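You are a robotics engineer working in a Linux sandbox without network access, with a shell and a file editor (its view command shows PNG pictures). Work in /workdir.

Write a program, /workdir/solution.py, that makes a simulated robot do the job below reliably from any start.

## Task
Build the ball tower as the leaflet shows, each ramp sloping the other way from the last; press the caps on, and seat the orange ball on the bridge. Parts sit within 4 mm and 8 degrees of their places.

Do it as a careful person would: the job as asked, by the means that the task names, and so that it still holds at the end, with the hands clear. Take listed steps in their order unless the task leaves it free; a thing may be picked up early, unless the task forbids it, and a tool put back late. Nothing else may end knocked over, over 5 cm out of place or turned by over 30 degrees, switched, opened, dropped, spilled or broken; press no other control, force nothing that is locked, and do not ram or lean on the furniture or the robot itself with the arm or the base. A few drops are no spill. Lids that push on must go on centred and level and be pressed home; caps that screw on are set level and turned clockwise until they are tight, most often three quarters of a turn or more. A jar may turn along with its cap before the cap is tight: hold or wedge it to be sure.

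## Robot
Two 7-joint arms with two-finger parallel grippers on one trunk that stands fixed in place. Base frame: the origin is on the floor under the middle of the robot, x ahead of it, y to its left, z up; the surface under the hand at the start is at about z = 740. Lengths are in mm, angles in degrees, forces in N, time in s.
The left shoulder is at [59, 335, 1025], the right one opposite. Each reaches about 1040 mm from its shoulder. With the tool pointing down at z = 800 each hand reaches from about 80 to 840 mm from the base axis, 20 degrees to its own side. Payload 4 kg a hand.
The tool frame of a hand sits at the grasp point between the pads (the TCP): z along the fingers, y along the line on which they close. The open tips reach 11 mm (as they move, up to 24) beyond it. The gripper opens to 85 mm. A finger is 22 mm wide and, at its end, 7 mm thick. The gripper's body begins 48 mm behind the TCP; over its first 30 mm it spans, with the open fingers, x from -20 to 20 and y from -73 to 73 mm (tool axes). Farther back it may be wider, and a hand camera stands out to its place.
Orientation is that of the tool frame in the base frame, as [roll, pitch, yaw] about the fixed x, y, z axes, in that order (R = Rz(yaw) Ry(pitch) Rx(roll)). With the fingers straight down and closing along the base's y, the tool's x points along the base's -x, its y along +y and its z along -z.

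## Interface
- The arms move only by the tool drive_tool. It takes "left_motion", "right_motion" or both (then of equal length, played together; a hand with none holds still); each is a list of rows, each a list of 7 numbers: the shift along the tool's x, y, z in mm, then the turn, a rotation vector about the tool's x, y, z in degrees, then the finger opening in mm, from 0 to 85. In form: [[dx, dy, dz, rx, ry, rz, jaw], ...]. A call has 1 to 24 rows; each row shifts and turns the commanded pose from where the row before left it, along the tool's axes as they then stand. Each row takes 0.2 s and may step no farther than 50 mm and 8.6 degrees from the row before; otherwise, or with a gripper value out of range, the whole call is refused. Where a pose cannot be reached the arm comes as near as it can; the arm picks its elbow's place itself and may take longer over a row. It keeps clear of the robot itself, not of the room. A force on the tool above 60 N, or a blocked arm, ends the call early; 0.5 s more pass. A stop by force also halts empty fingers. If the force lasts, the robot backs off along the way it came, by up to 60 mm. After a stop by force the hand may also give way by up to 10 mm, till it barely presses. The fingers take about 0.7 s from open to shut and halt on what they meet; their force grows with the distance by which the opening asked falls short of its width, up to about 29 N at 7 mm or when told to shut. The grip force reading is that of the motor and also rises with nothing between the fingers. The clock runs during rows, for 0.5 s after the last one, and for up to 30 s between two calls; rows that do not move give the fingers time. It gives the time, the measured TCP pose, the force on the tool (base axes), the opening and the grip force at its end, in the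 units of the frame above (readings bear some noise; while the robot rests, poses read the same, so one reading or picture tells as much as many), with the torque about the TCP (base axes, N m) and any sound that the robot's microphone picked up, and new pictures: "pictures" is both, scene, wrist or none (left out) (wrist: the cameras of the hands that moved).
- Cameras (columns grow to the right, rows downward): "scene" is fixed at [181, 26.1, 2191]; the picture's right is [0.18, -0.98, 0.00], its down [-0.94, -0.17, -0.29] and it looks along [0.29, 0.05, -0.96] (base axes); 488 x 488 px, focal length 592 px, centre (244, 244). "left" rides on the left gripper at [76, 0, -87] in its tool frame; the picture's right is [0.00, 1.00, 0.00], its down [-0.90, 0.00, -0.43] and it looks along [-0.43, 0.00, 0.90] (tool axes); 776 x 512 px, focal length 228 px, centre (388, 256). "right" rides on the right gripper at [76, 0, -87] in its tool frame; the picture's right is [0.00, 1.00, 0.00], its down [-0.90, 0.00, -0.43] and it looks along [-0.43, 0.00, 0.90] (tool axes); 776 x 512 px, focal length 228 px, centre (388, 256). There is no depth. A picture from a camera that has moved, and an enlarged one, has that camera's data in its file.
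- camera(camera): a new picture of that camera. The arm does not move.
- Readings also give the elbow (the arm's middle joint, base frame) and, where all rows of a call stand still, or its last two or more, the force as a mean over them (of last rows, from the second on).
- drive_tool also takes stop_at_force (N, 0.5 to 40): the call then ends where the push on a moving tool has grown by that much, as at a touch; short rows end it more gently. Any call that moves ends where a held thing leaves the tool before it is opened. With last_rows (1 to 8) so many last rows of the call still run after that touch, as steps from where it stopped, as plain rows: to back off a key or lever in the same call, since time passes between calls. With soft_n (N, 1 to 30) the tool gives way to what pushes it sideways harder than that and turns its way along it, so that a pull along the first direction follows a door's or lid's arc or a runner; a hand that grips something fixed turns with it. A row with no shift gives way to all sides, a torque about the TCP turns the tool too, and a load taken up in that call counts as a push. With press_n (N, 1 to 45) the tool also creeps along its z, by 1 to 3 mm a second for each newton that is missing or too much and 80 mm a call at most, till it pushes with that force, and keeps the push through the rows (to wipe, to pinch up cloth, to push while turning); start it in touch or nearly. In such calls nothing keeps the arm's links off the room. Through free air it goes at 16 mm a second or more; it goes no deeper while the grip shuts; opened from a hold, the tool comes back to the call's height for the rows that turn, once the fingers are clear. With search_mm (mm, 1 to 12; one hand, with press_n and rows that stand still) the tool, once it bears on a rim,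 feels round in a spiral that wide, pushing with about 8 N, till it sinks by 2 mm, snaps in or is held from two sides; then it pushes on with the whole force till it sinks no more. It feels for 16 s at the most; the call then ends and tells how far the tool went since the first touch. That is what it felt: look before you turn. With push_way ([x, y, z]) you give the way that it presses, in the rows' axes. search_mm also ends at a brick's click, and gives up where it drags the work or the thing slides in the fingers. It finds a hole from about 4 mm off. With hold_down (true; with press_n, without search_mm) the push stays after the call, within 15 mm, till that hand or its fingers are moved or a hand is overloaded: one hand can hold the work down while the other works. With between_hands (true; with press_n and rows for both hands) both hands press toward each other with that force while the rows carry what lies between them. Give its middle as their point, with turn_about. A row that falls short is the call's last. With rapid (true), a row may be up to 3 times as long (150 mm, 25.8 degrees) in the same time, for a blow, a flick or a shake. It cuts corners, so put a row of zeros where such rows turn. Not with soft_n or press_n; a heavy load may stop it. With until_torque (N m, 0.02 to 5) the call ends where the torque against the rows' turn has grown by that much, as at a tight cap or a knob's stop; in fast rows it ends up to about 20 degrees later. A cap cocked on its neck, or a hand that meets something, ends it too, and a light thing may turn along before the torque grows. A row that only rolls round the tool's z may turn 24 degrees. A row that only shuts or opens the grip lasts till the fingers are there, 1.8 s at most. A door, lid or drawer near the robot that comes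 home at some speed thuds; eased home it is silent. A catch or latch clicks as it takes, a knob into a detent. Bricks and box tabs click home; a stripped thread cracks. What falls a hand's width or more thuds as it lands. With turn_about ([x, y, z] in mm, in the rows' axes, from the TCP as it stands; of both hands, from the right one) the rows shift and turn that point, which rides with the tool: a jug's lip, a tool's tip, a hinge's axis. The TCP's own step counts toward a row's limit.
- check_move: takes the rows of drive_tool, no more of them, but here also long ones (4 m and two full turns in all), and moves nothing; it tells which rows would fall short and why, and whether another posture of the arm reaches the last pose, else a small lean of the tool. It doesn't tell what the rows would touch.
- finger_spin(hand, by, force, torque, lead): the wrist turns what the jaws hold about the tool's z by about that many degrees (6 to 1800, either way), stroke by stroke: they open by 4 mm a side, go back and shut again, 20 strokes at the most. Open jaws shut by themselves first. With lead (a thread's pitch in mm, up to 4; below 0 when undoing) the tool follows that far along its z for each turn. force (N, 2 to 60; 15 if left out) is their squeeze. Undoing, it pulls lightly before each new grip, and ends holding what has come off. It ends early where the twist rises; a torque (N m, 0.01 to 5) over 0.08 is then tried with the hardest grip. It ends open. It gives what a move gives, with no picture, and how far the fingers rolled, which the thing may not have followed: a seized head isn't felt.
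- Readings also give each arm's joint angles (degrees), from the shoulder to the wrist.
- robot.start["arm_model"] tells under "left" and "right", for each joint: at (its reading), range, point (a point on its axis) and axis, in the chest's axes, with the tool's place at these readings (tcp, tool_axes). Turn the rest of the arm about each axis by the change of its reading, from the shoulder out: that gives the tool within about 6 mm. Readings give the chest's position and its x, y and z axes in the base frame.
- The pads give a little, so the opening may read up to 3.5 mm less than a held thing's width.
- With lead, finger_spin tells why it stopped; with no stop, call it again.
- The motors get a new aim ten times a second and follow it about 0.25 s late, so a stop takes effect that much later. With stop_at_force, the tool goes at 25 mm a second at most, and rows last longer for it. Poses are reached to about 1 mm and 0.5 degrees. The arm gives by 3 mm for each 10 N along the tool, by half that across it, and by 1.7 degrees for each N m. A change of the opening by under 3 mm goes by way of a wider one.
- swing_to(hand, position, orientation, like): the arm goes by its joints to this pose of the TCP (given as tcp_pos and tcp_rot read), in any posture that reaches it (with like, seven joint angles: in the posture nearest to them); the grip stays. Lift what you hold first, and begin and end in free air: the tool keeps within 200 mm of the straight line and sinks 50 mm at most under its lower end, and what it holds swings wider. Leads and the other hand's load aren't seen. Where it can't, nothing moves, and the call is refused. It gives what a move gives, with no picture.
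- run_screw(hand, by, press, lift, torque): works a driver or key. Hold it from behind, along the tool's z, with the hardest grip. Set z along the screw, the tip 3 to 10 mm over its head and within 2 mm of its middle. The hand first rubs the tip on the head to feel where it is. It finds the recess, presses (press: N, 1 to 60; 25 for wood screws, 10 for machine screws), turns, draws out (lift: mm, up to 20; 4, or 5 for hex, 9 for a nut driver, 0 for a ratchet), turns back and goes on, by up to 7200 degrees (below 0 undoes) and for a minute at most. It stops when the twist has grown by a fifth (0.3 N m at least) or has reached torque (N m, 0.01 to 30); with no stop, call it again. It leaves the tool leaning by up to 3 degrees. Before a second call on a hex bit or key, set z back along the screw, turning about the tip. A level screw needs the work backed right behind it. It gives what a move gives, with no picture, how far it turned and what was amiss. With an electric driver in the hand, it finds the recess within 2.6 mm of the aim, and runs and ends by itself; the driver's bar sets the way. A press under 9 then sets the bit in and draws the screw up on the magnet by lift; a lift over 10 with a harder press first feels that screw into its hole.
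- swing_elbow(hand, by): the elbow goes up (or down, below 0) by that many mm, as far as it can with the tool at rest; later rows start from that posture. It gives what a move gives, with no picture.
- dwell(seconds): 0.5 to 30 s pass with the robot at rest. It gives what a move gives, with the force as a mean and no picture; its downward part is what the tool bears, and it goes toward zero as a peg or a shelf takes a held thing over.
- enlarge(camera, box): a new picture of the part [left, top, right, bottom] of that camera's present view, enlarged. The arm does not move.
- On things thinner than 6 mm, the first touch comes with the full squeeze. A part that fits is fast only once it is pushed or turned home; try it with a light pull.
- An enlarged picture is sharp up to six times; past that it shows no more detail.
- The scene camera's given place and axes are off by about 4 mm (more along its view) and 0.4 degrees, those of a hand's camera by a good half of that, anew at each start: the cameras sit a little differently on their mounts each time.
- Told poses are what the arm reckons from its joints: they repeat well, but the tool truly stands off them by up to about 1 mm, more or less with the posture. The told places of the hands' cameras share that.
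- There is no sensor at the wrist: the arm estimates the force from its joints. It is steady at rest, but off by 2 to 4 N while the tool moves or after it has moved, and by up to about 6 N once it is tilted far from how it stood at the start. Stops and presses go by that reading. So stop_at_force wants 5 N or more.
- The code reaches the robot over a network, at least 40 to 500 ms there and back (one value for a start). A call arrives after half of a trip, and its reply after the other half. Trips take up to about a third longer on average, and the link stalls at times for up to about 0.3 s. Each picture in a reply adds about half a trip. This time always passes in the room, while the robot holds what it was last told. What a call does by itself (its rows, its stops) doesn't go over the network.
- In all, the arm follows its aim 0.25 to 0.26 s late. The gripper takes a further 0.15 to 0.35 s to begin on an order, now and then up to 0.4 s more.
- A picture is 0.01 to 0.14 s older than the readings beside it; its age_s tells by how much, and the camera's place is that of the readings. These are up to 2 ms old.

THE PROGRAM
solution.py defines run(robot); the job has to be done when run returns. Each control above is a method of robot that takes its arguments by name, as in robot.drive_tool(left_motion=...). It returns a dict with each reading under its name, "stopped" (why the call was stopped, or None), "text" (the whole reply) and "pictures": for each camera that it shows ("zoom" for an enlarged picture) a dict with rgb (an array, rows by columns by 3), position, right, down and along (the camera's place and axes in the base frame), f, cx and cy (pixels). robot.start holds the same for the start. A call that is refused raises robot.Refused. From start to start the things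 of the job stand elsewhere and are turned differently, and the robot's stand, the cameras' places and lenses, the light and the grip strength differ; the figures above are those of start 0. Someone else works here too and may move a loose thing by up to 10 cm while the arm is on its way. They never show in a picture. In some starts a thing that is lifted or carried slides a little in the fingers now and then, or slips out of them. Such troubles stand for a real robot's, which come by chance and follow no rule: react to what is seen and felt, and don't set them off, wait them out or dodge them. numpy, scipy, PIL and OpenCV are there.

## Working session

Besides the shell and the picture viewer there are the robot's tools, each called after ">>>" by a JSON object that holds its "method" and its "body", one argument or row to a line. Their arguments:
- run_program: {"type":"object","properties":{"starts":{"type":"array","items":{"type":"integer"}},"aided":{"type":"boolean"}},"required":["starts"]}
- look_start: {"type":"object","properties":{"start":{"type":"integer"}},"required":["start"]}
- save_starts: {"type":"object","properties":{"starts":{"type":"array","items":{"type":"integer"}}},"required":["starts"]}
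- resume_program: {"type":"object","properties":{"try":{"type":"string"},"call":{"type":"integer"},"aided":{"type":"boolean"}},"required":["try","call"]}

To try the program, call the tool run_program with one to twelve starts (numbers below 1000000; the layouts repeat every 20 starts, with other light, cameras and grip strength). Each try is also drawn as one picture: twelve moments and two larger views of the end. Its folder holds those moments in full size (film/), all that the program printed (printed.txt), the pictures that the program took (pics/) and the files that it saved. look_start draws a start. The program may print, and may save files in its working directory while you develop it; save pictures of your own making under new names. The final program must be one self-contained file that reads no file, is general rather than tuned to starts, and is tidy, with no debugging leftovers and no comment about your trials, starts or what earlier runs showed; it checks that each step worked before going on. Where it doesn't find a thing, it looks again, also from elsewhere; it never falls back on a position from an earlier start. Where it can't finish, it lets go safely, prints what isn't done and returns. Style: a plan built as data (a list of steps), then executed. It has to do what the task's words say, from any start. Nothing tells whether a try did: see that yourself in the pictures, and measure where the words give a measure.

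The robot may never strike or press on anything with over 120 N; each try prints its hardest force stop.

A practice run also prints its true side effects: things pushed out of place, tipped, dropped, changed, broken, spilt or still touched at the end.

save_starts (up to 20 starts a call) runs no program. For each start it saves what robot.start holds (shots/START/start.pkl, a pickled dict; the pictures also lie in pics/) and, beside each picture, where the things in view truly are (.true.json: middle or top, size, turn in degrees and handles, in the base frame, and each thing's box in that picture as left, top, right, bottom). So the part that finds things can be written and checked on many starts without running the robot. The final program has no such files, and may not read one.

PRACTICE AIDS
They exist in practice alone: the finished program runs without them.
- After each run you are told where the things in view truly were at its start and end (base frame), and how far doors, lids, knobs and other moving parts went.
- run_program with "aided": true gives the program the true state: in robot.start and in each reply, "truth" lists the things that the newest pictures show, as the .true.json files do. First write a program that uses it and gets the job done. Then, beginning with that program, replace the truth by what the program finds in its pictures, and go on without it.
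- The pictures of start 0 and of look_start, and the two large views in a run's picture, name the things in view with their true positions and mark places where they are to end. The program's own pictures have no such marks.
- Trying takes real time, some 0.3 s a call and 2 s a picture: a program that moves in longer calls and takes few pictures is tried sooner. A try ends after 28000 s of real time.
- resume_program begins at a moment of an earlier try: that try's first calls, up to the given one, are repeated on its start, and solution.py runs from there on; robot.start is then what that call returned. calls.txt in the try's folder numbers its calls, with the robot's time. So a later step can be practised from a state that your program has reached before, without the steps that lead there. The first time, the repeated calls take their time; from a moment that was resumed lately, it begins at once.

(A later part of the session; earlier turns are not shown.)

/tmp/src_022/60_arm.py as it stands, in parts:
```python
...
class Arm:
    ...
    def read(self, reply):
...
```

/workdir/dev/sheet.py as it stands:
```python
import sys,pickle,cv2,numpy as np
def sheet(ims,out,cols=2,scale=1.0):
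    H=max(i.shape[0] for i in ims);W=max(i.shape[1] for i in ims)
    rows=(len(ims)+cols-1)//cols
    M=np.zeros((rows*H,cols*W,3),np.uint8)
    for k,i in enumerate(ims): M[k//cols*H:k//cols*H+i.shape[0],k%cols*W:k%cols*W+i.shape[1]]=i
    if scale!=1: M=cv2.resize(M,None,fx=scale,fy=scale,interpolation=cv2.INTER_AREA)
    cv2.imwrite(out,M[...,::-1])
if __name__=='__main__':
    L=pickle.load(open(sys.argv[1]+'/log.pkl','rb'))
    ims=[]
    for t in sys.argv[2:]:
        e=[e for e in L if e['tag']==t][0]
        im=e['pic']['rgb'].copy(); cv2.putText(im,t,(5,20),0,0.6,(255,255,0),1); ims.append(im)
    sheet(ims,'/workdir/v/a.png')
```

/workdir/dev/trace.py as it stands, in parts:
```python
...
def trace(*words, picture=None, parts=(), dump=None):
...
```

>>> {"method": "run_program", "body": {
  "starts": [185,190,191,192,193,194],
  "aided": true
}}

```text
start 185: the program ran to its end; ended at 1385 s after 574 calls; force stops 0; side effects: none; picture: runs/024_start185/film.png
truly, at the start (base frame, mm): tower base middle [557.0, 15.0, 755.0], turned -90.0 degrees; run-out middle [686.0, -23.0, 754.0], turned 89.0 degrees; catch pad middle [869.0, -323.0, 749.0], turned -86.0 degrees; yellow pillar middle [436.0, 71.0, 764.0], turned -125.0 degrees; yellow pillar middle [730.0, -319.0, 764.0], turned 64.0 degrees; tower ramp middle [515.0, 359.0, 759.0], turned -91.0 degrees; blue pillar middle [357.0, -223.0, 760.0], turned -87.0 degrees; red pillar middle [458.0, -485.0, 753.0], turned 170.0 degrees; tower ramp middle [482.0, -307.0, 759.0], turned -93.0 degrees; blue pillar middle [722.0, -157.0, 760.0], turned 141.0 degrees; red pillar middle [596.0, -515.0, 753.0], turned 52.0 degrees; tower ramp middle [581.0, 318.0, 759.0],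 turned -88.0 degrees; blue pillar middle [747.0, -243.0, 760.0], turned 50.0 degrees; red pillar middle [790.0, -328.0, 753.0], turned -22.0 degrees; tower ramp middle [619.0, -309.0, 759.0], turned 120.0 degrees; blue pillar middle [647.0, -505.0, 760.0], turned 163.0 degrees
truly, at the end (base frame, mm): tower base middle [557.0, 15.0, 755.0], turned -90.0 degrees; run-out middle [577.0, 54.0, 774.0], turned 58.0 degrees; catch pad middle [530.0, -22.0, 769.0], turned -122.0 degrees; yellow pillar middle [602.0, 130.0, 784.0], turned -140.0 degrees; yellow pillar middle [602.0, -100.0, 784.0], turned 64.0 degrees; tower ramp middle [602.0, 15.0, 817.0], turned -90.0 degrees; blue pillar middle [602.0, 130.0, 832.0], turned -87.0 degrees; red pillar middle [602.0, -100.0, 926.0], turned -175.0 degrees; tower ramp middle [602.0, 15.0, 948.0], turned 90.0 degrees; blue pillar middle [602.0, 130.0, 919.0], turned 141.0 degrees; red pillar middle [602.0, -100.0, 839.0], turned 52.0 degrees; tower ramp middle [602.0, 15.0, 904.0], turned -90.0 degrees; blue pillar middle [602.0, -100.0, 963.0], turned 112.0 degrees; red pillar middle [602.0, 130.0, 882.0], turned -6.0 degrees; tower ramp middle [602.0, 14.0, 861.0], turned 90.0 degrees; blue pillar middle [602.0, -100.0, 875.0], turned 163.0 degrees
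Setback: harness drop.
Setback: the ramp is not where it was.
Setback: harness drop.
Setback: harness drop.
The tower stands, with its caps on and the ball on the bridge.

start 190: the program ran to its end; ended at 1477 s after 576 calls; force stops 0; side effects: none; picture: runs/024_start190/film.png
truly, at the start (base frame, mm): tower base middle [545.0, -6.0, 755.0], turned -89.0 degrees; run-out middle [727.0, 63.0, 754.0], turned 83.0 degrees; catch pad middle [708.0, -104.0, 749.0], turned 120.0 degrees; yellow pillar middle [737.0, -300.0, 764.0], turned -161.0 degrees; yellow pillar middle [687.0, -476.0, 764.0], turned 13.0 degrees; tower ramp middle [327.0, 262.0, 759.0], turned -83.0 degrees; blue pillar middle [397.0, 8.0, 760.0], turned -93.0 degrees; red pillar middle [719.0, -236.0, 753.0], turned 91.0 degrees; tower ramp middle [456.0, -337.0, 759.0], turned -89.0 degrees; blue pillar middle [368.0, -178.0, 760.0], turned -22.0 degrees; red pillar middle [676.0, -396.0, 753.0], turned -74.0 degrees; tower ramp middle [562.0, 376.0, 759.0], turned -98.0 degrees; blue pillar middle [796.0, -234.0, 760.0], turned 46.0 degrees; red pillar middle [675.0, -269.0, 753.0], turned 127.0 degrees; tower ramp middle [557.0, -306.0, 759.0], turned 96.0 degrees; blue pillar middle [632.0, -203.0, 760.0], turned -41.0 degrees
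truly, at the end (base frame, mm): tower base middle [545.0, -6.0, 755.0], turned -88.0 degrees; run-out middle [564.0, 33.0, 774.0], turned 60.0 degrees; catch pad middle [519.0, -44.0, 769.0], turned -120.0 degrees; yellow pillar middle [587.0, 110.0, 784.0], turned -129.0 degrees; yellow pillar middle [593.0, -120.0, 784.0], turned 14.0 degrees; tower ramp middle [590.0, -5.0, 817.0], turned -88.0 degrees; blue pillar middle [587.0, 110.0, 832.0], turned -92.0 degrees; red pillar middle [587.0, 109.0, 882.0], turned 80.0 degrees; tower ramp middle [590.0, -5.0, 948.0], turned 92.0 degrees; blue pillar middle [587.0, 109.0, 919.0], turned -20.0 degrees; red pillar middle [587.0, 110.0, 970.0], turned -49.0 degrees; tower ramp middle [591.0, -6.0, 904.0], turned -88.0 degrees; blue pillar middle [593.0, -120.0, 963.0], turned 48.0 degrees; red pillar middle [594.0, -120.0, 926.0], turned 159.0 degrees; tower ramp middle [591.0, -5.0, 861.0], turned 92.0 degrees; blue pillar middle [594.0, -121.0, 875.0], turned -38.0 degrees
Setback: the bridge is not where it was.
Setback: harness drop.
Setback: harness drop.
Setback: harness drop.
The tower stands, with its caps on and the ball on the bridge.

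start 191: the program ran to its end; ended at 1191 s after 570 calls; force stops 0; side effects: none; picture: runs/024_start191/film.png
truly, at the start (base frame, mm): tower base middle [595.0, 187.0, 755.0], turned -91.0 degrees; run-out middle [451.0, 226.0, 754.0], turned -90.0 degrees; catch pad middle [735.0, 73.0, 749.0], turned 178.0 degrees; yellow pillar middle [696.0, -155.0, 764.0], turned 70.0 degrees; yellow pillar middle [677.0, -22.0, 764.0], turned 38.0 degrees; tower ramp middle [399.0, 450.0, 759.0], turned 21.0 degrees; blue pillar middle [748.0, -280.0, 760.0], turned 78.0 degrees; red pillar middle [677.0, -232.0, 753.0], turned -145.0 degrees; tower ramp middle [532.0, -192.0, 759.0], turned -86.0 degrees; blue pillar middle [891.0, -261.0, 760.0], turned 7.0 degrees; red pillar middle [401.0, -112.0, 753.0], turned -114.0 degrees; tower ramp middle [588.0, 482.0, 759.0], turned -83.0 degrees; blue pillar middle [764.0, 161.0, 760.0], turned 71.0 degrees; red pillar middle [382.0, 46.0, 753.0], turned 41.0 degrees; tower ramp middle [620.0, -180.0, 759.0], turned 87.0 degrees; blue pillar middle [744.0, -151.0, 760.0], turned 173.0 degrees
truly, at the end (base frame, mm): tower base middle [595.0, 187.0, 755.0], turned -91.0 degrees; run-out middle [617.0, 224.0, 774.0], turned 57.0 degrees; catch pad middle [568.0, 150.0, 769.0], turned -123.0 degrees; yellow pillar middle [638.0, 71.0, 784.0], turned 69.0 degrees; yellow pillar middle [643.0, 301.0, 784.0], turned 112.0 degrees; tower ramp middle [640.0, 185.0, 861.0], turned 89.0 degrees; blue pillar middle [637.0, 71.0, 963.0], turned 79.0 degrees; red pillar middle [638.0, 71.0, 926.0], turned -147.0 degrees; tower ramp middle [640.0, 185.0, 904.0], turned -91.0 degrees; blue pillar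 middle [642.0, 301.0, 919.0], turned 64.0 degrees; red pillar middle [638.0, 71.0, 839.0], turned -128.0 degrees; tower ramp middle [640.0, 186.0, 817.0], turned -91.0 degrees; blue pillar middle [643.0, 301.0, 832.0], turned 70.0 degrees; red pillar middle [642.0, 300.0, 882.0], turned 40.0 degrees; tower ramp middle [640.0, 186.0, 948.0], turned 89.0 degrees; blue pillar middle [638.0, 70.0, 875.0], turned -174.0 degrees
Setback: harness drop.
Setback: the bridge is not where it was.
Setback: harness drop.
Setback: harness drop.
Setback: no cap is to be seen.
Setback: no cap is to be seen.
Setback: no cap is to be seen.
Setback: no cap is to be seen.
Setback: no cap is to be seen.
Not done: cap (step 13), ball (step 14).

start 192: the program ran to its end; ended at 1358 s after 627 calls; force stops 0; side effects: none; picture: runs/024_start192/film.png
truly, at the start (base frame, mm): tower base middle [449.0, 114.0, 755.0], turned 109.0 degrees; run-out middle [707.0, 157.0, 754.0], turned 76.0 degrees; catch pad middle [637.0, 1.0, 749.0], turned -71.0 degrees; yellow pillar middle [775.0, -268.0, 764.0], turned -47.0 degrees; yellow pillar middle [885.0, -110.0, 764.0], turned 38.0 degrees; tower ramp middle [439.0, 462.0, 759.0], turned -53.0 degrees; blue pillar middle [835.0, -136.0, 760.0], turned -70.0 degrees; red pillar middle [437.0, -99.0, 753.0], turned -88.0 degrees; tower ramp middle [409.0, -258.0, 759.0], turned 133.0 degrees; blue pillar middle [679.0, -284.0, 760.0], turned 97.0 degrees; red pillar middle [659.0, -79.0, 753.0], turned -127.0 degrees; tower ramp middle [593.0, 441.0, 759.0], turned -90.0 degrees; blue pillar middle [757.0, -123.0, 760.0], turned 7.0 degrees; red pillar middle [675.0, -332.0, 753.0], turned -11.0 degrees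; tower ramp middle [579.0, -245.0, 759.0], turned 93.0 degrees; blue pillar middle [728.0, -361.0, 760.0], turned -115.0 degrees
truly, at the end (base frame, mm): tower base middle [449.0, 114.0, 755.0], turned 109.0 degrees; run-out middle [442.0, 71.0, 774.0], turned -102.0 degrees; catch pad middle [462.0, 159.0, 769.0], turned 78.0 degrees; yellow pillar middle [445.0, -10.0, 784.0], turned 17.0 degrees; yellow pillar middle [368.0, 207.0, 784.0], turned 102.0 degrees; tower ramp middle [406.0, 99.0, 861.0], turned -71.0 degrees; blue pillar middle [369.0, 207.0, 963.0], turned -66.0 degrees; red pillar middle [368.0, 207.0, 839.0], turned -56.0 degrees; tower ramp middle [407.0, 99.0, 904.0], turned 109.0 degrees; blue pillar middle [445.0, -10.0, 832.0], turned 99.0 degrees; red pillar middle [445.0, -10.0, 882.0], turned -152.0 degrees; tower ramp middle [407.0, 99.0, 948.0], turned -71.0 degrees; blue pillar middle [445.0, -10.0, 919.0], turned 28.0 degrees; red pillar middle [369.0, 207.0, 926.0], turned 62.0 degrees; tower ramp middle [406.0, 98.0, 817.0], turned 110.0 degrees; blue pillar middle [368.0, 207.0, 875.0], turned 145.0 degrees
Setback: the right arm stopped: stopped in row 2 (right hand): the held thing left the tool; the commanded pose is now the measured one.
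Setback: harness drop.
Setback: harness drop.
Setback: the right arm stopped: stopped in row 12 (right hand): the held thing left the tool; the commanded pose is now the measured one.
Setback: harness drop.
Setback: no red pillar is within reach.
Setback: no red pillar is within reach.
Setback: no red pillar is within reach.
Setback: no red pillar is within reach.
Setback: no red pillar is within reach.
Setback: no red pillar is within reach.
Not done: red pillar (step 11), bridge (step 12), cap (step 13), cap (step 13), ball (step 14).

start 193: the program ran to its end; ended at 1147 s after 531 calls; force stops 0; side effects: none; picture: runs/024_start193/film.png
truly, at the start (base frame, mm): tower base middle [386.0, -74.0, 755.0], turned -150.0 degrees; run-out middle [698.0, 0.0, 754.0], turned -118.0 degrees; catch pad middle [692.0, -145.0, 749.0], turned 35.0 degrees; yellow pillar middle [634.0, -294.0, 764.0], turned 163.0 degrees; yellow pillar middle [697.0, -345.0, 764.0], turned 115.0 degrees; tower ramp middle [503.0, 268.0, 759.0], turned 88.0 degrees; blue pillar middle [571.0, -276.0, 760.0], turned 115.0 degrees; red pillar middle [846.0, -358.0, 753.0], turned -176.0 degrees; tower ramp middle [447.0, -465.0, 759.0], turned 107.0 degrees; blue pillar middle [644.0, -342.0, 760.0], turned -55.0 degrees; red pillar middle [751.0, -306.0, 753.0], turned -122.0 degrees; tower ramp middle [572.0, 252.0, 759.0], turned -81.0 degrees; blue pillar middle [624.0, -218.0, 760.0], turned 1.0 degrees; red pillar middle [895.0, -430.0, 753.0], turned -47.0 degrees; tower ramp middle [582.0, -437.0, 759.0], turned 89.0 degrees; blue pillar middle [653.0, -534.0, 760.0], turned -10.0 degrees
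truly, at the end (base frame, mm): tower base middle [386.0, -74.0, 755.0], turned -150.0 degrees; run-out middle [429.0, -72.0, 774.0], turned -2.0 degrees; catch pad middle [339.0, -69.0, 769.0], turned 178.0 degrees; yellow pillar middle [508.0, -56.0, 784.0], turned -122.0 degrees; yellow pillar middle [308.0, -170.0, 784.0], turned 86.0 degrees; tower ramp middle [409.0, -113.0, 948.0], turned 30.0 degrees; blue pillar middle [508.0, -55.0, 832.0], turned 115.0 degrees; red pillar middle [309.0, -170.0, 926.0], turned 137.0 degrees; tower ramp middle [408.0, -113.0, 817.0], turned -150.0 degrees; blue pillar middle [508.0, -55.0, 919.0], turned -54.0 degrees; red pillar middle [508.0, -55.0, 882.0], turned -123.0 degrees; tower ramp middle [409.0, -113.0, 904.0], turned -150.0 degrees; blue pillar middle [309.0, -170.0, 875.0], turned 1.0 degrees; red pillar middle [509.0, -55.0, 970.0], turned -31.0 degrees; tower ramp middle [408.0, -113.0, 861.0], turned 30.0 degrees; blue pillar middle [309.0, -170.0, 963.0], turned 4.0 degrees
Setback: harness drop.
Setback: the right arm stopped: stopped in row 8 (right hand): the held thing left the tool; the commanded pose is now the measured one.
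Setback: harness drop.
Setback: harness drop.
The tower stands, with its caps on and the ball on the bridge.

start 194: the program ran to its end; ended at 1345 s after 582 calls; force stops 0; side effects: none; picture: runs/024_start194/film.png
truly, at the start (base frame, mm): tower base middle [490.0, -95.0, 755.0], turned -170.0 degrees; run-out middle [697.0, -34.0, 754.0], turned 90.0 degrees; catch pad middle [716.0, -195.0, 749.0], turned -80.0 degrees; yellow pillar middle [517.0, -268.0, 764.0], turned 147.0 degrees; yellow pillar middle [704.0, -462.0, 764.0], turned -40.0 degrees; tower ramp middle [371.0, 185.0, 759.0], turned -84.0 degrees; blue pillar middle [733.0, -319.0, 760.0], turned -86.0 degrees; red pillar middle [671.0, -396.0, 753.0], turned 104.0 degrees; tower ramp middle [381.0, -408.0, 759.0], turned -78.0 degrees; blue pillar middle [769.0, -503.0, 760.0], turned 122.0 degrees; red pillar middle [672.0, -324.0, 753.0], turned 45.0 degrees; tower ramp middle [498.0, 259.0, 759.0], turned -105.0 degrees; blue pillar middle [593.0, -229.0, 760.0], turned -20.0 degrees; red pillar middle [610.0, -275.0, 753.0], turned 110.0 degrees; tower ramp middle [579.0, -447.0, 759.0], turned 88.0 degrees; blue pillar middle [521.0, -356.0, 760.0], turned 35.0 degrees
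truly, at the end (base frame, mm): tower base middle [490.0, -95.0, 755.0], turned -170.0 degrees; run-out middle [530.0, -108.0, 774.0], turned -22.0 degrees; catch pad middle [448.0, -75.0, 769.0], turned 158.0 degrees; yellow pillar middle [612.0, -120.0, 784.0], turned 141.0 degrees; yellow pillar middle [385.0, -159.0, 784.0], turned 145.0 degrees; tower ramp middle [498.0, -139.0, 817.0], turned -170.0 degrees; blue pillar middle [611.0, -120.0, 919.0], turned -62.0 degrees; red pillar middle [385.0, -158.0, 926.0], turned 113.0 degrees; tower ramp middle [498.0, -139.0, 948.0], turned 10.0 degrees; blue pillar middle [385.0, -158.0, 963.0], turned 16.0 degrees; red pillar middle [611.0, -120.0, 882.0], turned 41.0 degrees; tower ramp middle [498.0, -139.0, 904.0], turned -170.0 degrees; blue pillar middle [611.0, -120.0, 832.0], turned -25.0 degrees; red pillar middle [384.0, -159.0, 839.0], turned 105.0 degrees; tower ramp middle [498.0, -139.0, 861.0], turned 10.0 degrees; blue pillar middle [384.0, -158.0, 875.0], turned 44.0 degrees
Setback: harness drop.
Setback: harness drop.
Setback: harness drop.
Setback: the left arm stopped: stopped in row 23 (left hand): the held thing left the tool; the commanded pose is now the measured one.
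The tower stands, with its caps on and the ball on the bridge.
```

```bash
cd /workdir; cp -r src /tmp/src_024; grep -B3 "TROUBLE the .* not where" runs/024_*/trace.txt | cut -c1-200; grep -A40 "DROP cap" runs/024_start191/trace.txt | grep -v "cand\|view\|audit" | cut -c1-150 | head -24;  grep -A30 "DROP red" runs/024_start192/trace.txt | grep -v "cand\|view\|audit" | cut -c1-150 | tail -14; python3 - <<'E'
import sys,cv2,re,glob
sys.path.insert(0,'dev')
from sheet import sheet
T=open('runs/024_start192/trace.txt').read()
L=[f'runs/024_start192/p{int(n):03d}.jpg' for n in re.findall(r'recognise red.*\[p(\d+)',T)[-3:]]
T=open('runs/024_start191/trace.txt').read()
L+=[f'runs/024_start191/p{int(n):03d}.jpg' for n in re.findall(r'view \[p(\d+)',T)[-12:-6]]
sheet([cv2.imread(f)[...,::-1] for f in L],'v/a.png',cols=3,scale=.6)
E
```

```text
runs/024_start185/trace.txt-1071 c180 STEP 4 ramp left [581.3 318.2] cost 3.7 [-88.2   0.   -0. ] [-89.9   0.    0. ] 38.0 45.0  [ 5.   0.  29.3] 
runs/024_start185/trace.txt-1083 c183   propped? ramp 0.28 0.37 8.4 746.9 
runs/024_start185/trace.txt-1083 c183 pick ramp [19.8 12.4  7. ] match 0.37 [p29]
runs/024_start185/trace.txt:1083 c183 TROUBLE the ramp is not where it was 
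--
runs/024_start190/trace.txt- 119 c36 STEP 0 bridge left [649.  307.3] cost 5.4 [-91.5  -0.    0. ] [-90.   0.   0.] 34.0 45.0  [ 0.   0.  27.3] 
runs/024_start190/trace.txt- 137 c38   propped? bridge 0.33 0.34 3.0 742.7 
runs/024_start190/trace.txt- 137 c38 pick bridge [-0.1  7.5  0.1] match 0.33 [p1]
runs/024_start190/trace.txt: 137 c38 TROUBLE the bridge is not where it was 
--
runs/024_start191/trace.txt- 865 c208 STEP 0 bridge left [718.1 491.5] cost 4.8 [-97.1   0.    0. ] [-90.   0.   0.] 34.0 45.0  [-0.   0.  27.3] 
runs/024_start191/trace.txt- 886 c211   propped? bridge 0.06 0.19 12.1 755.6 
runs/024_start191/trace.txt- 886 c211 pick bridge [21.1 -3.1 15.5] match 0.19 [p36]
runs/024_start191/trace.txt: 886 c211 TROUBLE the bridge is not where it was 
2366 c467 DROP cap [ 627.1  114.  1049.5] 23 25 
2371 c473 TROUBLE harness drop 
2395 c491 dump 
2396 c491   find ball [379.4 120.3] 0 like 0.69 match 0.99 
2396 c491   find loose ring [792.1 357.1] 0 like 0.74 match 0.93 
2397 c491 stock 2 19 
2398 c491 TROUBLE no cap is to be seen 
2421 c508 dump 
2422 c508   find ball [379.5 120.7] 0 like 0.67 match 1.00 
2422 c508   find loose ring [793.1 358. ] 0 like 0.78 match 0.99 
2423 c508 stock 2 19 
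2424 c508 TROUBLE no cap is to be seen 
2446 c525 dump 
2447 c525   find ball [379.2 120.5] 0 like 0.69 match 0.95 
2448 c525   find loose ring [792.5 356.8] 0 like 0.75 match 0.98 
2448 c525 stock 2 19 
1443 c445   find ramp [592.5 492.1] -91 like 0.65 match 0.55 
1443 c445   find blue pillar [ 835.3 -136.2] 0 like 0.66 match 0.90 
1443 c445   find red pillar [ 674.  -335.8] 0 like 0.56 match 0.85 
1444 c445   find cap [792.2 465.6] 0 like 0.88 match 0.93 
1444 c445   find cap [650.3 271.3] 0 like 0.85 match 0.91 
1444 c445   find ball [768.5 393. ] 0 like 0.83 match 1.00 
1444 c445   find loose ring [742.9 304.6] 0 like 0.78 match 0.98 
1445 c445   hint red pillar [456. 136. 781.] 0.0 0.67 
1445 c445   hint red pillar [480. 127. 881.] 0.0 0.32 
1470 c452   recognise red pillar [461.3 134.1 780.1] -29 63 0.86 [p83]
1470 c452   recognise red pillar [461.3 134.1 780.1] -29 63 0.86 [p84]
1470 c452   recognise red pillar [461.3 134.1 780.1] -29 63 0.86 [p85]
1470 c452   dump 
1470 c452 stock 9 13 
```

View /workdir/v/a.png

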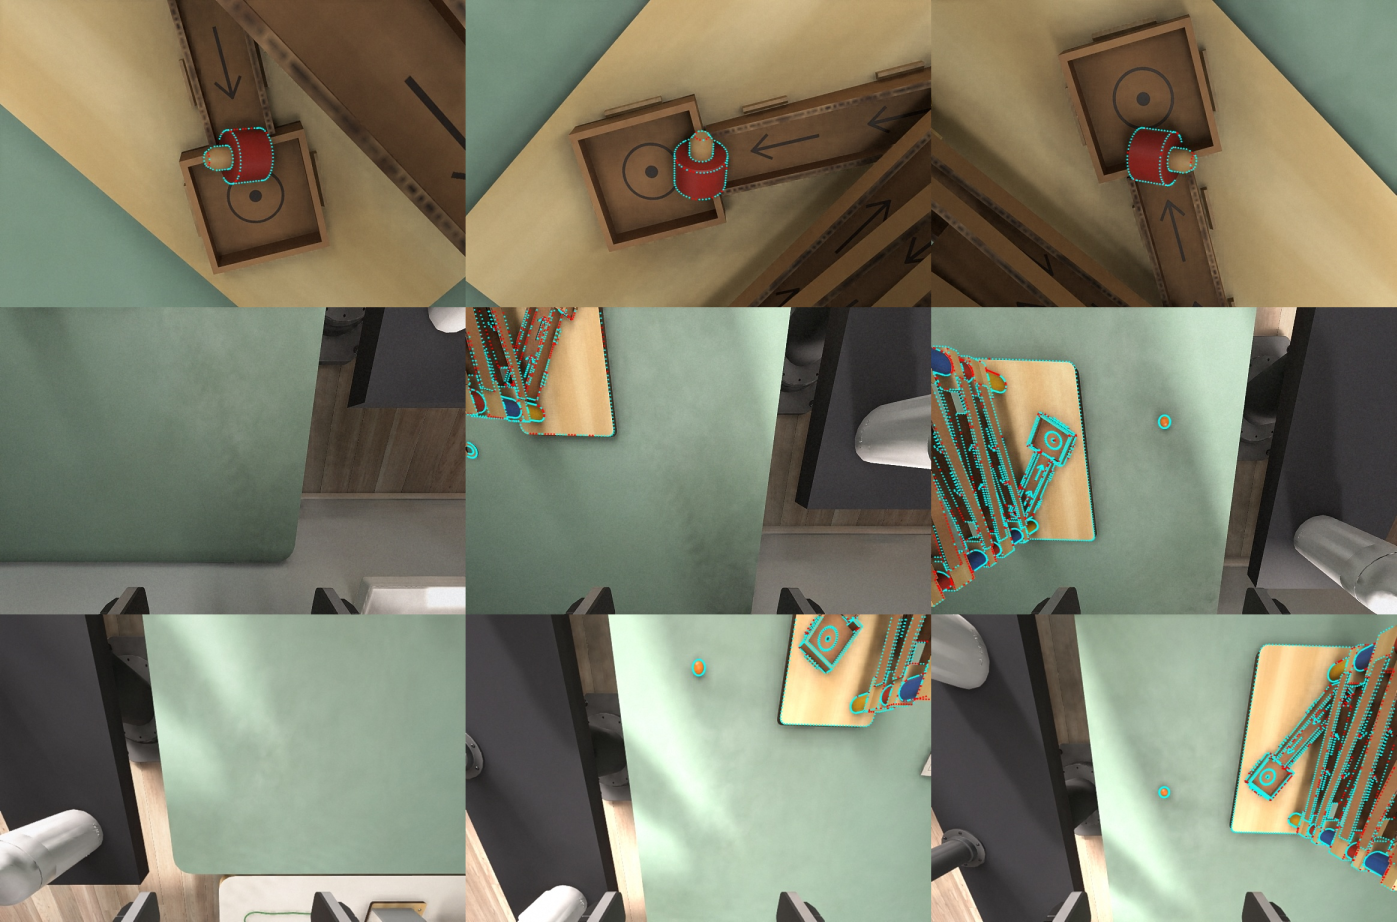

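```bash
cd /workdir && cat mk.sh && sh mk.sh && wc -l src/*.py solution.py && cat src/10_math.py src/20_shape.py src/30_parts.py
```

```text
cd /workdir; cat src/*.py dev/trace.py > solution.py
    92 src/10_math.py
   108 src/20_shape.py
   302 src/30_parts.py
   220 src/40_fit.py
   230 src/50_find.py
   202 src/60_arm.py
   134 src/70_plan.py
   180 src/75_grasp.py
    41 src/80_steps.py
   228 src/85_site.py
   309 src/90_build.py
  2085 solution.py
  4131 total
"""Builds the ball tower of the leaflet with a two-armed robot.

The hand cameras find the parts: a colour search gives rough places, and the edges of each
part's solid model are then fitted to enlarged pictures. The job is a list of steps (PLAN),
each of which fetches one part, measures it in the fingers, sets it on its seat and checks it.
Lengths are in mm and angles in degrees; a pose is a 4 x 4 matrix in the robot's base frame.
"""
import itertools
from contextlib import suppress
from dataclasses import dataclass
from functools import cache, cached_property

import cv2
import numpy as np
from scipy import ndimage
from scipy.optimize import least_squares
from scipy.spatial import ConvexHull
from scipy.spatial.transform import Rotation

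HANDS = ("left", "right")
TABLE = 740.0
UP = np.array([0.0, 0.0, 1.0])


# ---------------------------------------------------------------- poses

def pose(position=(0, 0, 0), rotation=None):
    matrix = np.eye(4)
    matrix[:3, 3] = position
    if rotation is not None:
        matrix[:3, :3] = rotation
    return matrix


def turn(axis, angle):
    return pose(rotation=Rotation.from_euler(axis, angle, degrees=True).as_matrix())


def shift(x=0.0, y=0.0, z=0.0):
    return pose((x, y, z))


def raised(matrix, height):
    return shift(z=height) @ matrix


def upright(x, y, z, yaw=0.0):
    return shift(x, y, z) @ turn("z", yaw)


def nudge(step):
    """The pose for a shift (three numbers) and a rotation vector (three more)."""
    return pose(step[:3], Rotation.from_rotvec(np.asarray(step[3:], float), degrees=True).as_matrix())


def step_of(matrix):
    return np.r_[matrix[:3, 3], Rotation.from_matrix(matrix[:3, :3]).as_rotvec(degrees=True)]


def inverse(matrix):
    return pose(-matrix[:3, :3].T @ matrix[:3, 3], matrix[:3, :3].T)


def apply(matrix, points):
    return np.asarray(points, float) @ matrix[:3, :3].T + matrix[:3, 3]


def yaw_of(matrix):
    return float(np.degrees(np.arctan2(matrix[1, 0], matrix[0, 0])))


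def lean_of(matrix):
    return float(np.degrees(np.arccos(np.clip(matrix[2, 2], -1, 1))))


def wrap(angle):
    return (angle + 180.0) % 360.0 - 180.0


def norm(vectors):
    return np.linalg.norm(vectors, axis=-1)


def circle(radius, count, z=0.0, centre=(0.0, 0.0), start=0.0):
    angles = np.radians(start) + np.arange(count) * 2 * np.pi / count
    return np.c_[centre[0] + radius * np.cos(angles), centre[1] + radius * np.sin(angles), np.full(count, z)]


def corners(xs, ys, zs):
    return np.array(list(itertools.product(xs, ys, zs)), float)


# ---------------------------------------------------------------- solid models

class Shape:
    """A part as convex solids, with the edges that a camera can see on it."""

    def __init__(self, spacing):
        self.spacing = spacing
        self.solids = []
        self.faces = []
        self.lathes = []
        self.balls = []
        self.points = np.zeros((0, 3))
        self.tangents = np.zeros((0, 3))

    def _edge_points(self, points, tangents):
        self.points = np.vstack([self.points, points])
        self.tangents = np.vstack([self.tangents, tangents])

    def line(self, *path):
        path = np.array(path, float)
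        for a, b in zip(path, path[1:]):
            count = int(norm(b - a) / self.spacing + 0.73) or 1
            along = (np.arange(count)[:, None] + 0.5) / count
            self._edge_points(a + along * (b - a), np.tile((b - a) / norm(b - a), (count, 1)))

    def ring(self, radius, z, centre=(0.0, 0.0)):
        count = max(int(2 * np.pi * radius / self.spacing + 0.73), 10)
        self._edge_points(circle(radius, count, z, centre), circle(1.0, count, start=90))

    def solid(self, points, edges=True):
        points = np.array(points, float)
        planes = ConvexHull(points).equations
        faces = planes[~np.tril(planes[:, :3] @ planes[:, :3].T > 0.99999, -1).any(1)]
        self.solids.append(points)
        self.faces.append(faces)
        if edges:
            on_face = np.abs(points @ faces[:, :3].T + faces[:, 3]) < 0.01
            for a, b in itertools.combinations(range(len(points)), 2):
                if (on_face[a] & on_face[b]).sum() > 1:
                    self.line(points[a], points[b])

    def box(self, xs, ys, zs, edges=True):
        self.solid(corners(xs, ys, zs), edges)

    def plate(self, outline, ys, edges=True):
        """An outline in x and z, drawn out along y."""
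        self.solid([(x, y, z) for x, z in outline for y in ys], edges)

    def lathe(self, profile, centre=(0.0, 0.0), rings=()):
        """A round body from (radius, height) pairs; rings picks the pairs that are sharp edges."""
        self.solid(np.vstack([circle(r, 16, z, centre) for r, z in profile]), edges=False)
        self.lathes.append((np.array(centre, float), np.array(profile, float)))
        for index in rings:
            self.ring(*profile[index], centre)

    def ball(self, radius, centre):
        centre = np.array(centre, float)
        levels = np.radians(np.arange(-75, 76, 30))
        self.solid(centre + np.vstack([circle(radius * np.cos(a), 10, radius * np.sin(a)) for a in levels]), False)
        self.balls.append((centre, radius))

    def _contours(self, eye):
        """Where the round bodies turn away from the eye."""
        for centre, profile in self.lathes:
            reach = max(norm(eye[:2] - centre), 1e-6)
            bearing = np.arctan2(*(eye[:2] - centre)[::-1])
            for (r0, z0), (r1, z1) in zip(profile, profile[1:]):
                cosine = (r0 + (r0 - r1) / (z1 - z0) * (z0 - eye[2])) / reach
                if abs(cosine) >= 1:
                    continue
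                count = int((z1 - z0) / self.spacing + 0.73) or 1
                along = (np.arange(count)[:, None] + 0.5) / count
                for angle in bearing + np.arccos(cosine) * np.array([-1, 1]):
                    out = np.array([np.cos(angle), np.sin(angle)])
                    a, b = np.r_[centre + r0 * out, z0], np.r_[centre + r1 * out, z1]
                    yield a + along * (b - a), np.tile((b - a) / norm(b - a), (count, 1))
        for centre, radius in self.balls:
            sight = eye - centre
            axes = Rotation.align_vectors([sight], [UP])[0].as_matrix()
            sine = radius / norm(sight)
            rim = circle(radius * np.sqrt(1 - sine ** 2), 56, radius * sine)
            yield centre + rim @ axes.T, circle(1.0, 56, start=90) @ axes.T

    def edges(self, eye):
        points, tangents = zip((self.points, self.tangents), *self._contours(eye))
        return np.vstack(points), np.vstack(tangents)

    def hides(self, points, eye):
        """Which of the points lie behind a solid, seen from the eye."""
        hidden = np.zeros(len(points), bool)
        for faces in self.faces:
            at_point = points @ faces[:, :3].T + faces[:, 3] + 0.08
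            rate = faces[:, :3] @ eye + faces[:, 3] + 0.08 - at_point
            crossing = -at_point / np.where(np.abs(rate) < 1e-9, 1e-9, rate)
            enter = np.where(rate < 0, crossing, 0).max(1).clip(0)
            leave = np.where(rate >= 0, crossing, 1).min(1).clip(max=1)
            hidden |= enter < leave
        return hidden

    def depth(self, points):
        """How deep the deepest of some points is inside a solid."""
        return max(-(points @ faces[:, :3].T + faces[:, 3]).max(1).min() for faces in self.faces)

    @property
    def vertices(self):
        return np.vstack(self.solids)


# ---------------------------------------------------------------- the parts of the kit

PEG_SPAN, PEG_HEIGHT = 115.0, 10.0
PEG_ROW = upright(0, 45, 20)
GUIDES = upright(-13, 4.34, 20, -32)


def add_peg(shape, x, y, z):
    shape.lathe([(5.07, z), (5.07, z + 6.5), (3, z + PEG_HEIGHT)], (x, y), rings=(0, 2))


def add_arrow(shape, tail, head, floor, barb):
    """A printed arrow that points along -x on a floor given by two (x, z) points."""
    def on_floor(x, y):
        return x, y, np.interp(x, *zip(*floor)) + 0.15

    for edge in (-0.5, 0.5):
        shape.line(on_floor(tail, edge), on_floor(head + 2, edge))
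        for side in (-1, 1):
            shape.line(on_floor(head + 1.4 * edge, 0), on_floor(head + barb[0] + 1.4 * edge, side * barb[1]))


def base_shape():
    shape = Shape(5.0)
    quarters = zip(((135, 67), (-135, 67), (-135, -67), (135, -67)), range(0, 360, 90))
    outline = np.vstack([circle(10, 16, 0, centre, start)[:5] for centre, start in quarters])
    shape.solid(np.vstack([outline, outline + 20 * UP]), edges=False)
    shape.line(*outline + 20 * UP, outline[0] + 20 * UP)
    for end in (-1, 1):
        add_peg(shape, *apply(PEG_ROW, (end * PEG_SPAN, 0, 0)))
    ridges = [(x, side * y, 90 - side * 90, half) for x, y, half in ((-56.8, 16.55, 10), (3.2, 16.55, 10), (60.4, 30, 13))
              for side in (-1, 1)] + [(-92.9, 0, 90, 6), (89.95, 0, -90, 13)]
    for x, y, yaw, half in ridges:
        wedge = [(along, across, z) for along in (-half, half) for across, z in ((-1.5, 0), (1.5, 0), (1.5, 5), (-1.5, 2))]
        shape.solid(apply(GUIDES @ upright(x, y, 0, yaw), wedge))
    return shape


def add_end_blocks(shape, heights):
    for xs, x, height in zip(((-130, -90), (90, 130)), (-PEG_SPAN, PEG_SPAN), heights):
        shape.box(xs, (-11.5, 11.5), (0, height))
        add_peg(shape, x, 0, height)


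def ramp_shape():
    shape = Shape(3.5)
    add_end_blocks(shape, (14, 28))
    top, bottom = [(-102, 14), (-66, 14), (92, 28), (102, 28)], [(-102, 0), (-62, 0), (92, 11), (102, 11)]
    for side in (-1, 1):
        ys = (11.5 * side, 14.5 * side)
        for i in range(3):
            shape.plate(top[i:i + 2] + bottom[i:i + 2], ys, edges=False)
        for y, edge in ((ys[0], top), (ys[1], top), (ys[1], bottom)):
            shape.line(*[(x, y, z) for x, z in edge])
        for (x, high), (_, low) in ((top[0], bottom[0]), (top[-1], bottom[-1])):
            shape.line((x, ys[0], high), (x, ys[1], high), (x, ys[1], low))
    floor = [(-66, 3), (90, 18)]
    shape.plate(floor + [(90, 15), (-66, 0)], (-11.5, 11.5))
    for tail, head in ((52, 20.7), (0, -30)):
        add_arrow(shape, tail, head, floor, (8.2, 6.3))
    return shape


def bridge_shape():
    shape = Shape(3.5)
    add_end_blocks(shape, (14, 14))
    for side in (-1, 1):
        shape.box((-102, 102), (11.5 * side, 14.5 * side), (0, 14))
    shape.box((-45, 90), (-11.5, 11.5), (11, 14), edges=False)
    shape.lathe([(12.5, 14), (12.5, 17)], (45, 0), rings=(0, 1))
    shape.ring(6.6, 17, (45, 0))
    rims = [circle(radius, 10, z, (-58, 0)) for radius, z in ((34, 32.7), (36, 30), (12.7, 15.5))]
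    for i in range(10):
        shape.solid([rim[j] for rim in rims for j in (i - 1, i)], edges=False)
    for rim in rims:
        shape.line(*rim, rim[0])
    return shape


def runout_shape():
    shape = Shape(3.0)
    for side in (-1, 1):
        shape.plate([(-61, 0), (-61, 16.8), (61, 28), (61, 0)], (11.5 * side, 14.5 * side))
    shape.box((58, 61), (-11.5, 11.5), (0, 28))
    floor = [(-61, 6), (58, 17.5)]
    shape.plate(floor + [(58, 0), (-61, 0)], (-11.5, 11.5))
    for tail, head in ((39, 8.1), (-14, -43.5)):
        add_arrow(shape, tail, head, floor, (8.6, 5.7))
    return shape


def catch_shape():
    shape = Shape(2.5)
    shape.box((-28, 28), (-28, 28), (0, 4), edges=False)
    shape.box((25, 28), (-28, 28), (0, 18), edges=False)
    for side in (-1, 1):
        shape.box((-28, 28), (25 * side, 28 * side), (0, 18), edges=False)
        shape.box((-28, -25), (11.5 * side, 28 * side), (0, 18), edges=False)
    half = [(28, 28), (-28, 28), (-28, 11.5), (-25, 11.5), (-25, 25), (25, 25)]
    outline = half + [(x, -y) for x, y in half[::-1]]
    shape.line(*[(x, y, 18) for x, y in outline + outline[:1]])
    shape.line(*[(28 * x, 28 * y, 0) for x, y in ((1, 1), (-1, 1), (-1, -1), (1, -1), (1, 1))])
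    shape.line((-28, -11.5, 4), (-28, 11.5, 4))
    for x, y in outline:
        shape.line((x, y, 4), (x, y, 18))
    for radius in (2.8, 12.2, 13.4):
        shape.ring(radius, 4.15)
    return shape


def pillar_shape(height):
    shape = Shape(1.5)
    shape.lathe([(11.43, 0), (11.46, height - 0.5), (11, height)], rings=(0, 1))
    shape.ring(5.4, 0)
    add_peg(shape, 0, 0, height)
    return shape


def cap_shape():
    shape = Shape(1.5)
    shape.lathe([(10.5, 0), (10.5, 13)], rings=(0, 1))
    shape.ring(5.1, 0)
    shape.ball(10.3, (0, 0, 10.35))
    return shape


def ball_shape():
    shape = Shape(1.5)
    shape.ball(9.4, (0, 0, 9.4))
    return shape


def ring_shape():
    shape = Shape(1.5)
    shape.lathe([(12.5, 0), (12.5, 3)], rings=(1,))
    shape.ring(6.6, 3)
    return shape


def leaflet_shape():
    shape = Shape(6.0)
    shape.plate([(0, 0), (140, 300), (200, 0)], (-210, 210), edges=False)
    shape.line((140, -210, 300), (0, -210, 0), (0, 210, 0), (140, 210, 300))
    return shape


def slab(xs, ys, zs, radius=0.0):
    """An upright box as its middle and half sizes, widened by a radius in x and y."""
    spans = np.array([xs, ys, zs], float)
    return np.r_[spans.mean(1), np.ptp(spans, axis=1) / 2, radius]


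def drum(x, y, zs, radius):
    return slab((x, x), (y, y), zs, radius)


def beam_bulk(heights, walls):
    ends = [(slab(xs, (-11.5, 11.5), (0, height)), drum(x, 0, (height, height + PEG_HEIGHT), 5))
            for xs, x, height in zip(((-130, -90), (90, 130)), (-PEG_SPAN, PEG_SPAN), heights)]
    return [*ends[0], *ends[1]] + [slab(xs, (-14.5, 14.5), (0, top)) for xs, top in walls]


@dataclass(eq=False)
class Kind:
    """A sort of part: how it looks, what room it takes, and where the fingers may hold it."""
    name: str
    shape: Shape
    bulk: list
    width: float = 0.0
    holds: tuple = ()    # (turn, shift that way, height of the fingertips' lowest corner), best first
    colour: str = "wood"
    twins: tuple = (0,)  # turns after which the part looks much the same
    round: bool = False
    waist: tuple = ()    # (x, bottom, top) of a wooden part's side wall, at two places

    @cached_property
    def height(self):
        return self.shape.vertices[:, 2].max()

    @cached_property
    def middle(self):
        return (self.shape.vertices.min(0) + self.shape.vertices.max(0)) / 2

    @cached_property
    def radius(self):
        return norm(self.shape.vertices - self.middle).max()

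    @cached_property
    def skin(self):
        """Points spread over the outside of the part's bulk."""
        points = []
        for box in self.bulk:
            spans = [np.linspace(c - h, c + h, int(np.ceil(h / 6)) + 1) for c, h in zip(box[:2], box[3:5])]
            rim = circle(box[6], 8 if box[6] else 1)
            points += [corner + rim for corner in corners(*spans, (box[2] - box[5], box[2] + box[5]))]
        return np.vstack(points)


def pillar(colour, height, holds):
    bulk = [drum(0, 0, (0, height), 11.5), drum(0, 0, (height, height + PEG_HEIGHT), 5)]
    return Kind(f"{colour} pillar", pillar_shape(height), bulk, 23, holds, colour, round=True)


BASE = Kind("base", base_shape(), [slab((-135, 135), (-67, 67), (0, 20), 10)]
            + [drum(x, 45, (20, 30), 5) for x in (-PEG_SPAN, PEG_SPAN)], twins=(0, 180))
CATCH = Kind("catch pad", catch_shape(), [slab((-28, 28), (-28, 28), (0, 4))]
             + [slab(*spans, (0, 18)) for wall in ((-28, -25), (25, 28)) for spans in ((wall, (-28, 28)), ((-28, 28), wall))],
             56, ((0, 0, 7.5), (90, 19, 7.5), (90, -19, 7.5)), twins=(0, 90, 180, 270),
             waist=((-28, 0, 18), (28, 0, 18)))
RUNOUT = Kind("run-out", runout_shape(), [slab((-61, 61), (-14.5, 14.5), (0, 23)), slab((0, 61), (-14.5, 14.5), (0, 28))],
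              29, ((0, 4, 8), (0, 25, 12), (0, -20, 8), (0, 45, 14), (0, -45, 7)), twins=(0, 180),
              waist=((-61, 0, 16.8), (61, 0, 28)))
RAMP = Kind("ramp", ramp_shape(), beam_bulk((14, 28), (((-102, -45), 16), ((-45, -15), 18.5), ((-15, 15), 21),
                                                      ((15, 50), 24.5), ((50, 102), 28))),
            29, ((0, 5, 5), (0, 5, 11), (0, 30, 12), (0, -20, 7), (0, 65, 15), (0, -55, 5)), twins=(0, 180),
            waist=((-62, 0, 14.4), (92, 11, 28)))
BRIDGE = Kind("bridge", bridge_shape(), beam_bulk((14, 14), (((-102, 102), 14),))
              + [drum(-58, 0, (14, 33), 36), drum(45, 0, (14, 17), 12.5)],
              29, ((0, 0, 3), (0, 18, 3), (0, 45, 3)), twins=(0, 180), waist=((-102, 0, 14), (102, 0, 14)))
YELLOW = pillar("yellow", 38, ((0, 0, 14), (0, 0, 24)))
BLUE = pillar("blue", 30, ((0, 0, 8), (0, 0, 17)))
RED = pillar("red", 16, ((0, 0, 3),))
CAP = Kind("cap", cap_shape(), [drum(0, 0, (0, 20.5), 10.5)], 21, ((0, 0, 2.5),), "purple", round=True)
BALL = Kind("ball", ball_shape(), [drum(0, 0, (0, 18.8), 9.4)], 18.8, ((0, 0, 3.8), (0, -5, 3.8)), "orange", round=True)
RING = Kind("loose ring", ring_shape(), [drum(0, 0, (0, 3), 12.5)], round=True)
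LEAFLET = Kind("leaflet", leaflet_shape(), [slab((z * 140 / 300 - 4, 220), (-214, 214), (z, z + 16)) for z in range(0, 310, 16)],
               colour="paper")
KIT = {BRIDGE: 1, RAMP: 4, RUNOUT: 1, CATCH: 1, BLUE: 4, RED: 4, YELLOW: 2, CAP: 2, BALL: 1, RING: 1}


@dataclass(eq=False)
class Part:
    kind: Kind
    pose: np.ndarray
    doubtful: bool = False

    @property
    def middle(self):
        return apply(self.pose, self.kind.middle)

    @property
    def skin(self):
        return apply(self.pose, self.kind.skin)

    @property
    def heading(self):
        """The level direction of a wooden part's length, or that in which a round one leans."""
        return yaw_of(self.pose @ turn("z", 90)) - 90 if self.kind.round else yaw_of(self.pose)

    @property
    def fallen(self):
        return lean_of(self.pose) > 30

    @property
    def astray(self):
        """Whether the part does anything but stand on the table."""
        return bool(lean_of(self.pose) > 5 or self.pose[2, 3] > TABLE + 4)

    def distance_to(self, other):
        return norm(self.middle - other.middle) if self.kind.round else norm(self.skin - other.skin).max()


# ---------------------------------------------------------------- the gripper

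MOUNT = pose((76, 0, -87), Rotation.from_matrix(np.c_[(0, 1, 0), (-.9025, 0, -.4308), (-.4308, 0, .9025)]).as_matrix())


def fingertip(opening):
    """How far the fingertips reach beyond the tool's point."""
    return 11 + np.sqrt(57.15 ** 2 - (opening / 2 - 5) ** 2) - 43.1


def finger_solids(opening):
    """The fingers and the palm in the tool's frame, as the corners of convex solids."""
    y, z = opening / 2, fingertip(opening)
    outlines = [(11, [(y, z), (y + 7.3, z), (y + 7.3, z - 38), (y, z - 38)]),
                (8, [(y + 7, z - 3), (y + 13, z - 7), (y + 17, z - 38), (y + 7, z - 38)]),
                (11, [(y + 8, z - 40), (y + 30, z - 42), (70, -62), (70, -92), (y + 8, z - 55)]),
                (20, [(y + 1, z - 38), (y + 16, z - 38), (24, -82), (3, -76)])]
    solids = [np.array([(x, side * across, along) for x in (-half, half) for across, along in outline])
              for half, outline in outlines for side in (-1, 1)]
    return solids + [np.vstack([circle(40, 12, -90), circle(40, 12, -67), corners((-32, 32), (-15, 15), (-60,))])]


@cache
def finger_skin(opening):
    """Points over the outside of the fingers, each with the room that it needs."""
    points = []
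    for index, solid in enumerate(finger_solids(opening)[:8]):
        for a, b in itertools.combinations(solid, 2):
            line = np.linspace(a, b, int(norm(b - a) / (7 if index < 4 else 25)) + 2)
            points.append(np.c_[line, np.full(len(line), 0 if index < 4 else 4)])
    points = np.vstack(points)
    return points[np.unique(np.round(points / (4, 4, 6, 1)), axis=0, return_index=True)[1]]


# The palm, the cameras and the wrist as balls: x, y, z and radius.
HAND_BALLS = np.array([(0, 0, -105, 52), (0, 0, -160, 55), (0, 0, -215, 54), (0, 0, -265, 58), (50, 0, -120, 28),
                       (85, 0, -103, 31), (-46, 0, -105, 30), (58, 25, -175, 38), (58, -25, -175, 38)], float)
WRIST = np.array([0, 0, -309.5])
```

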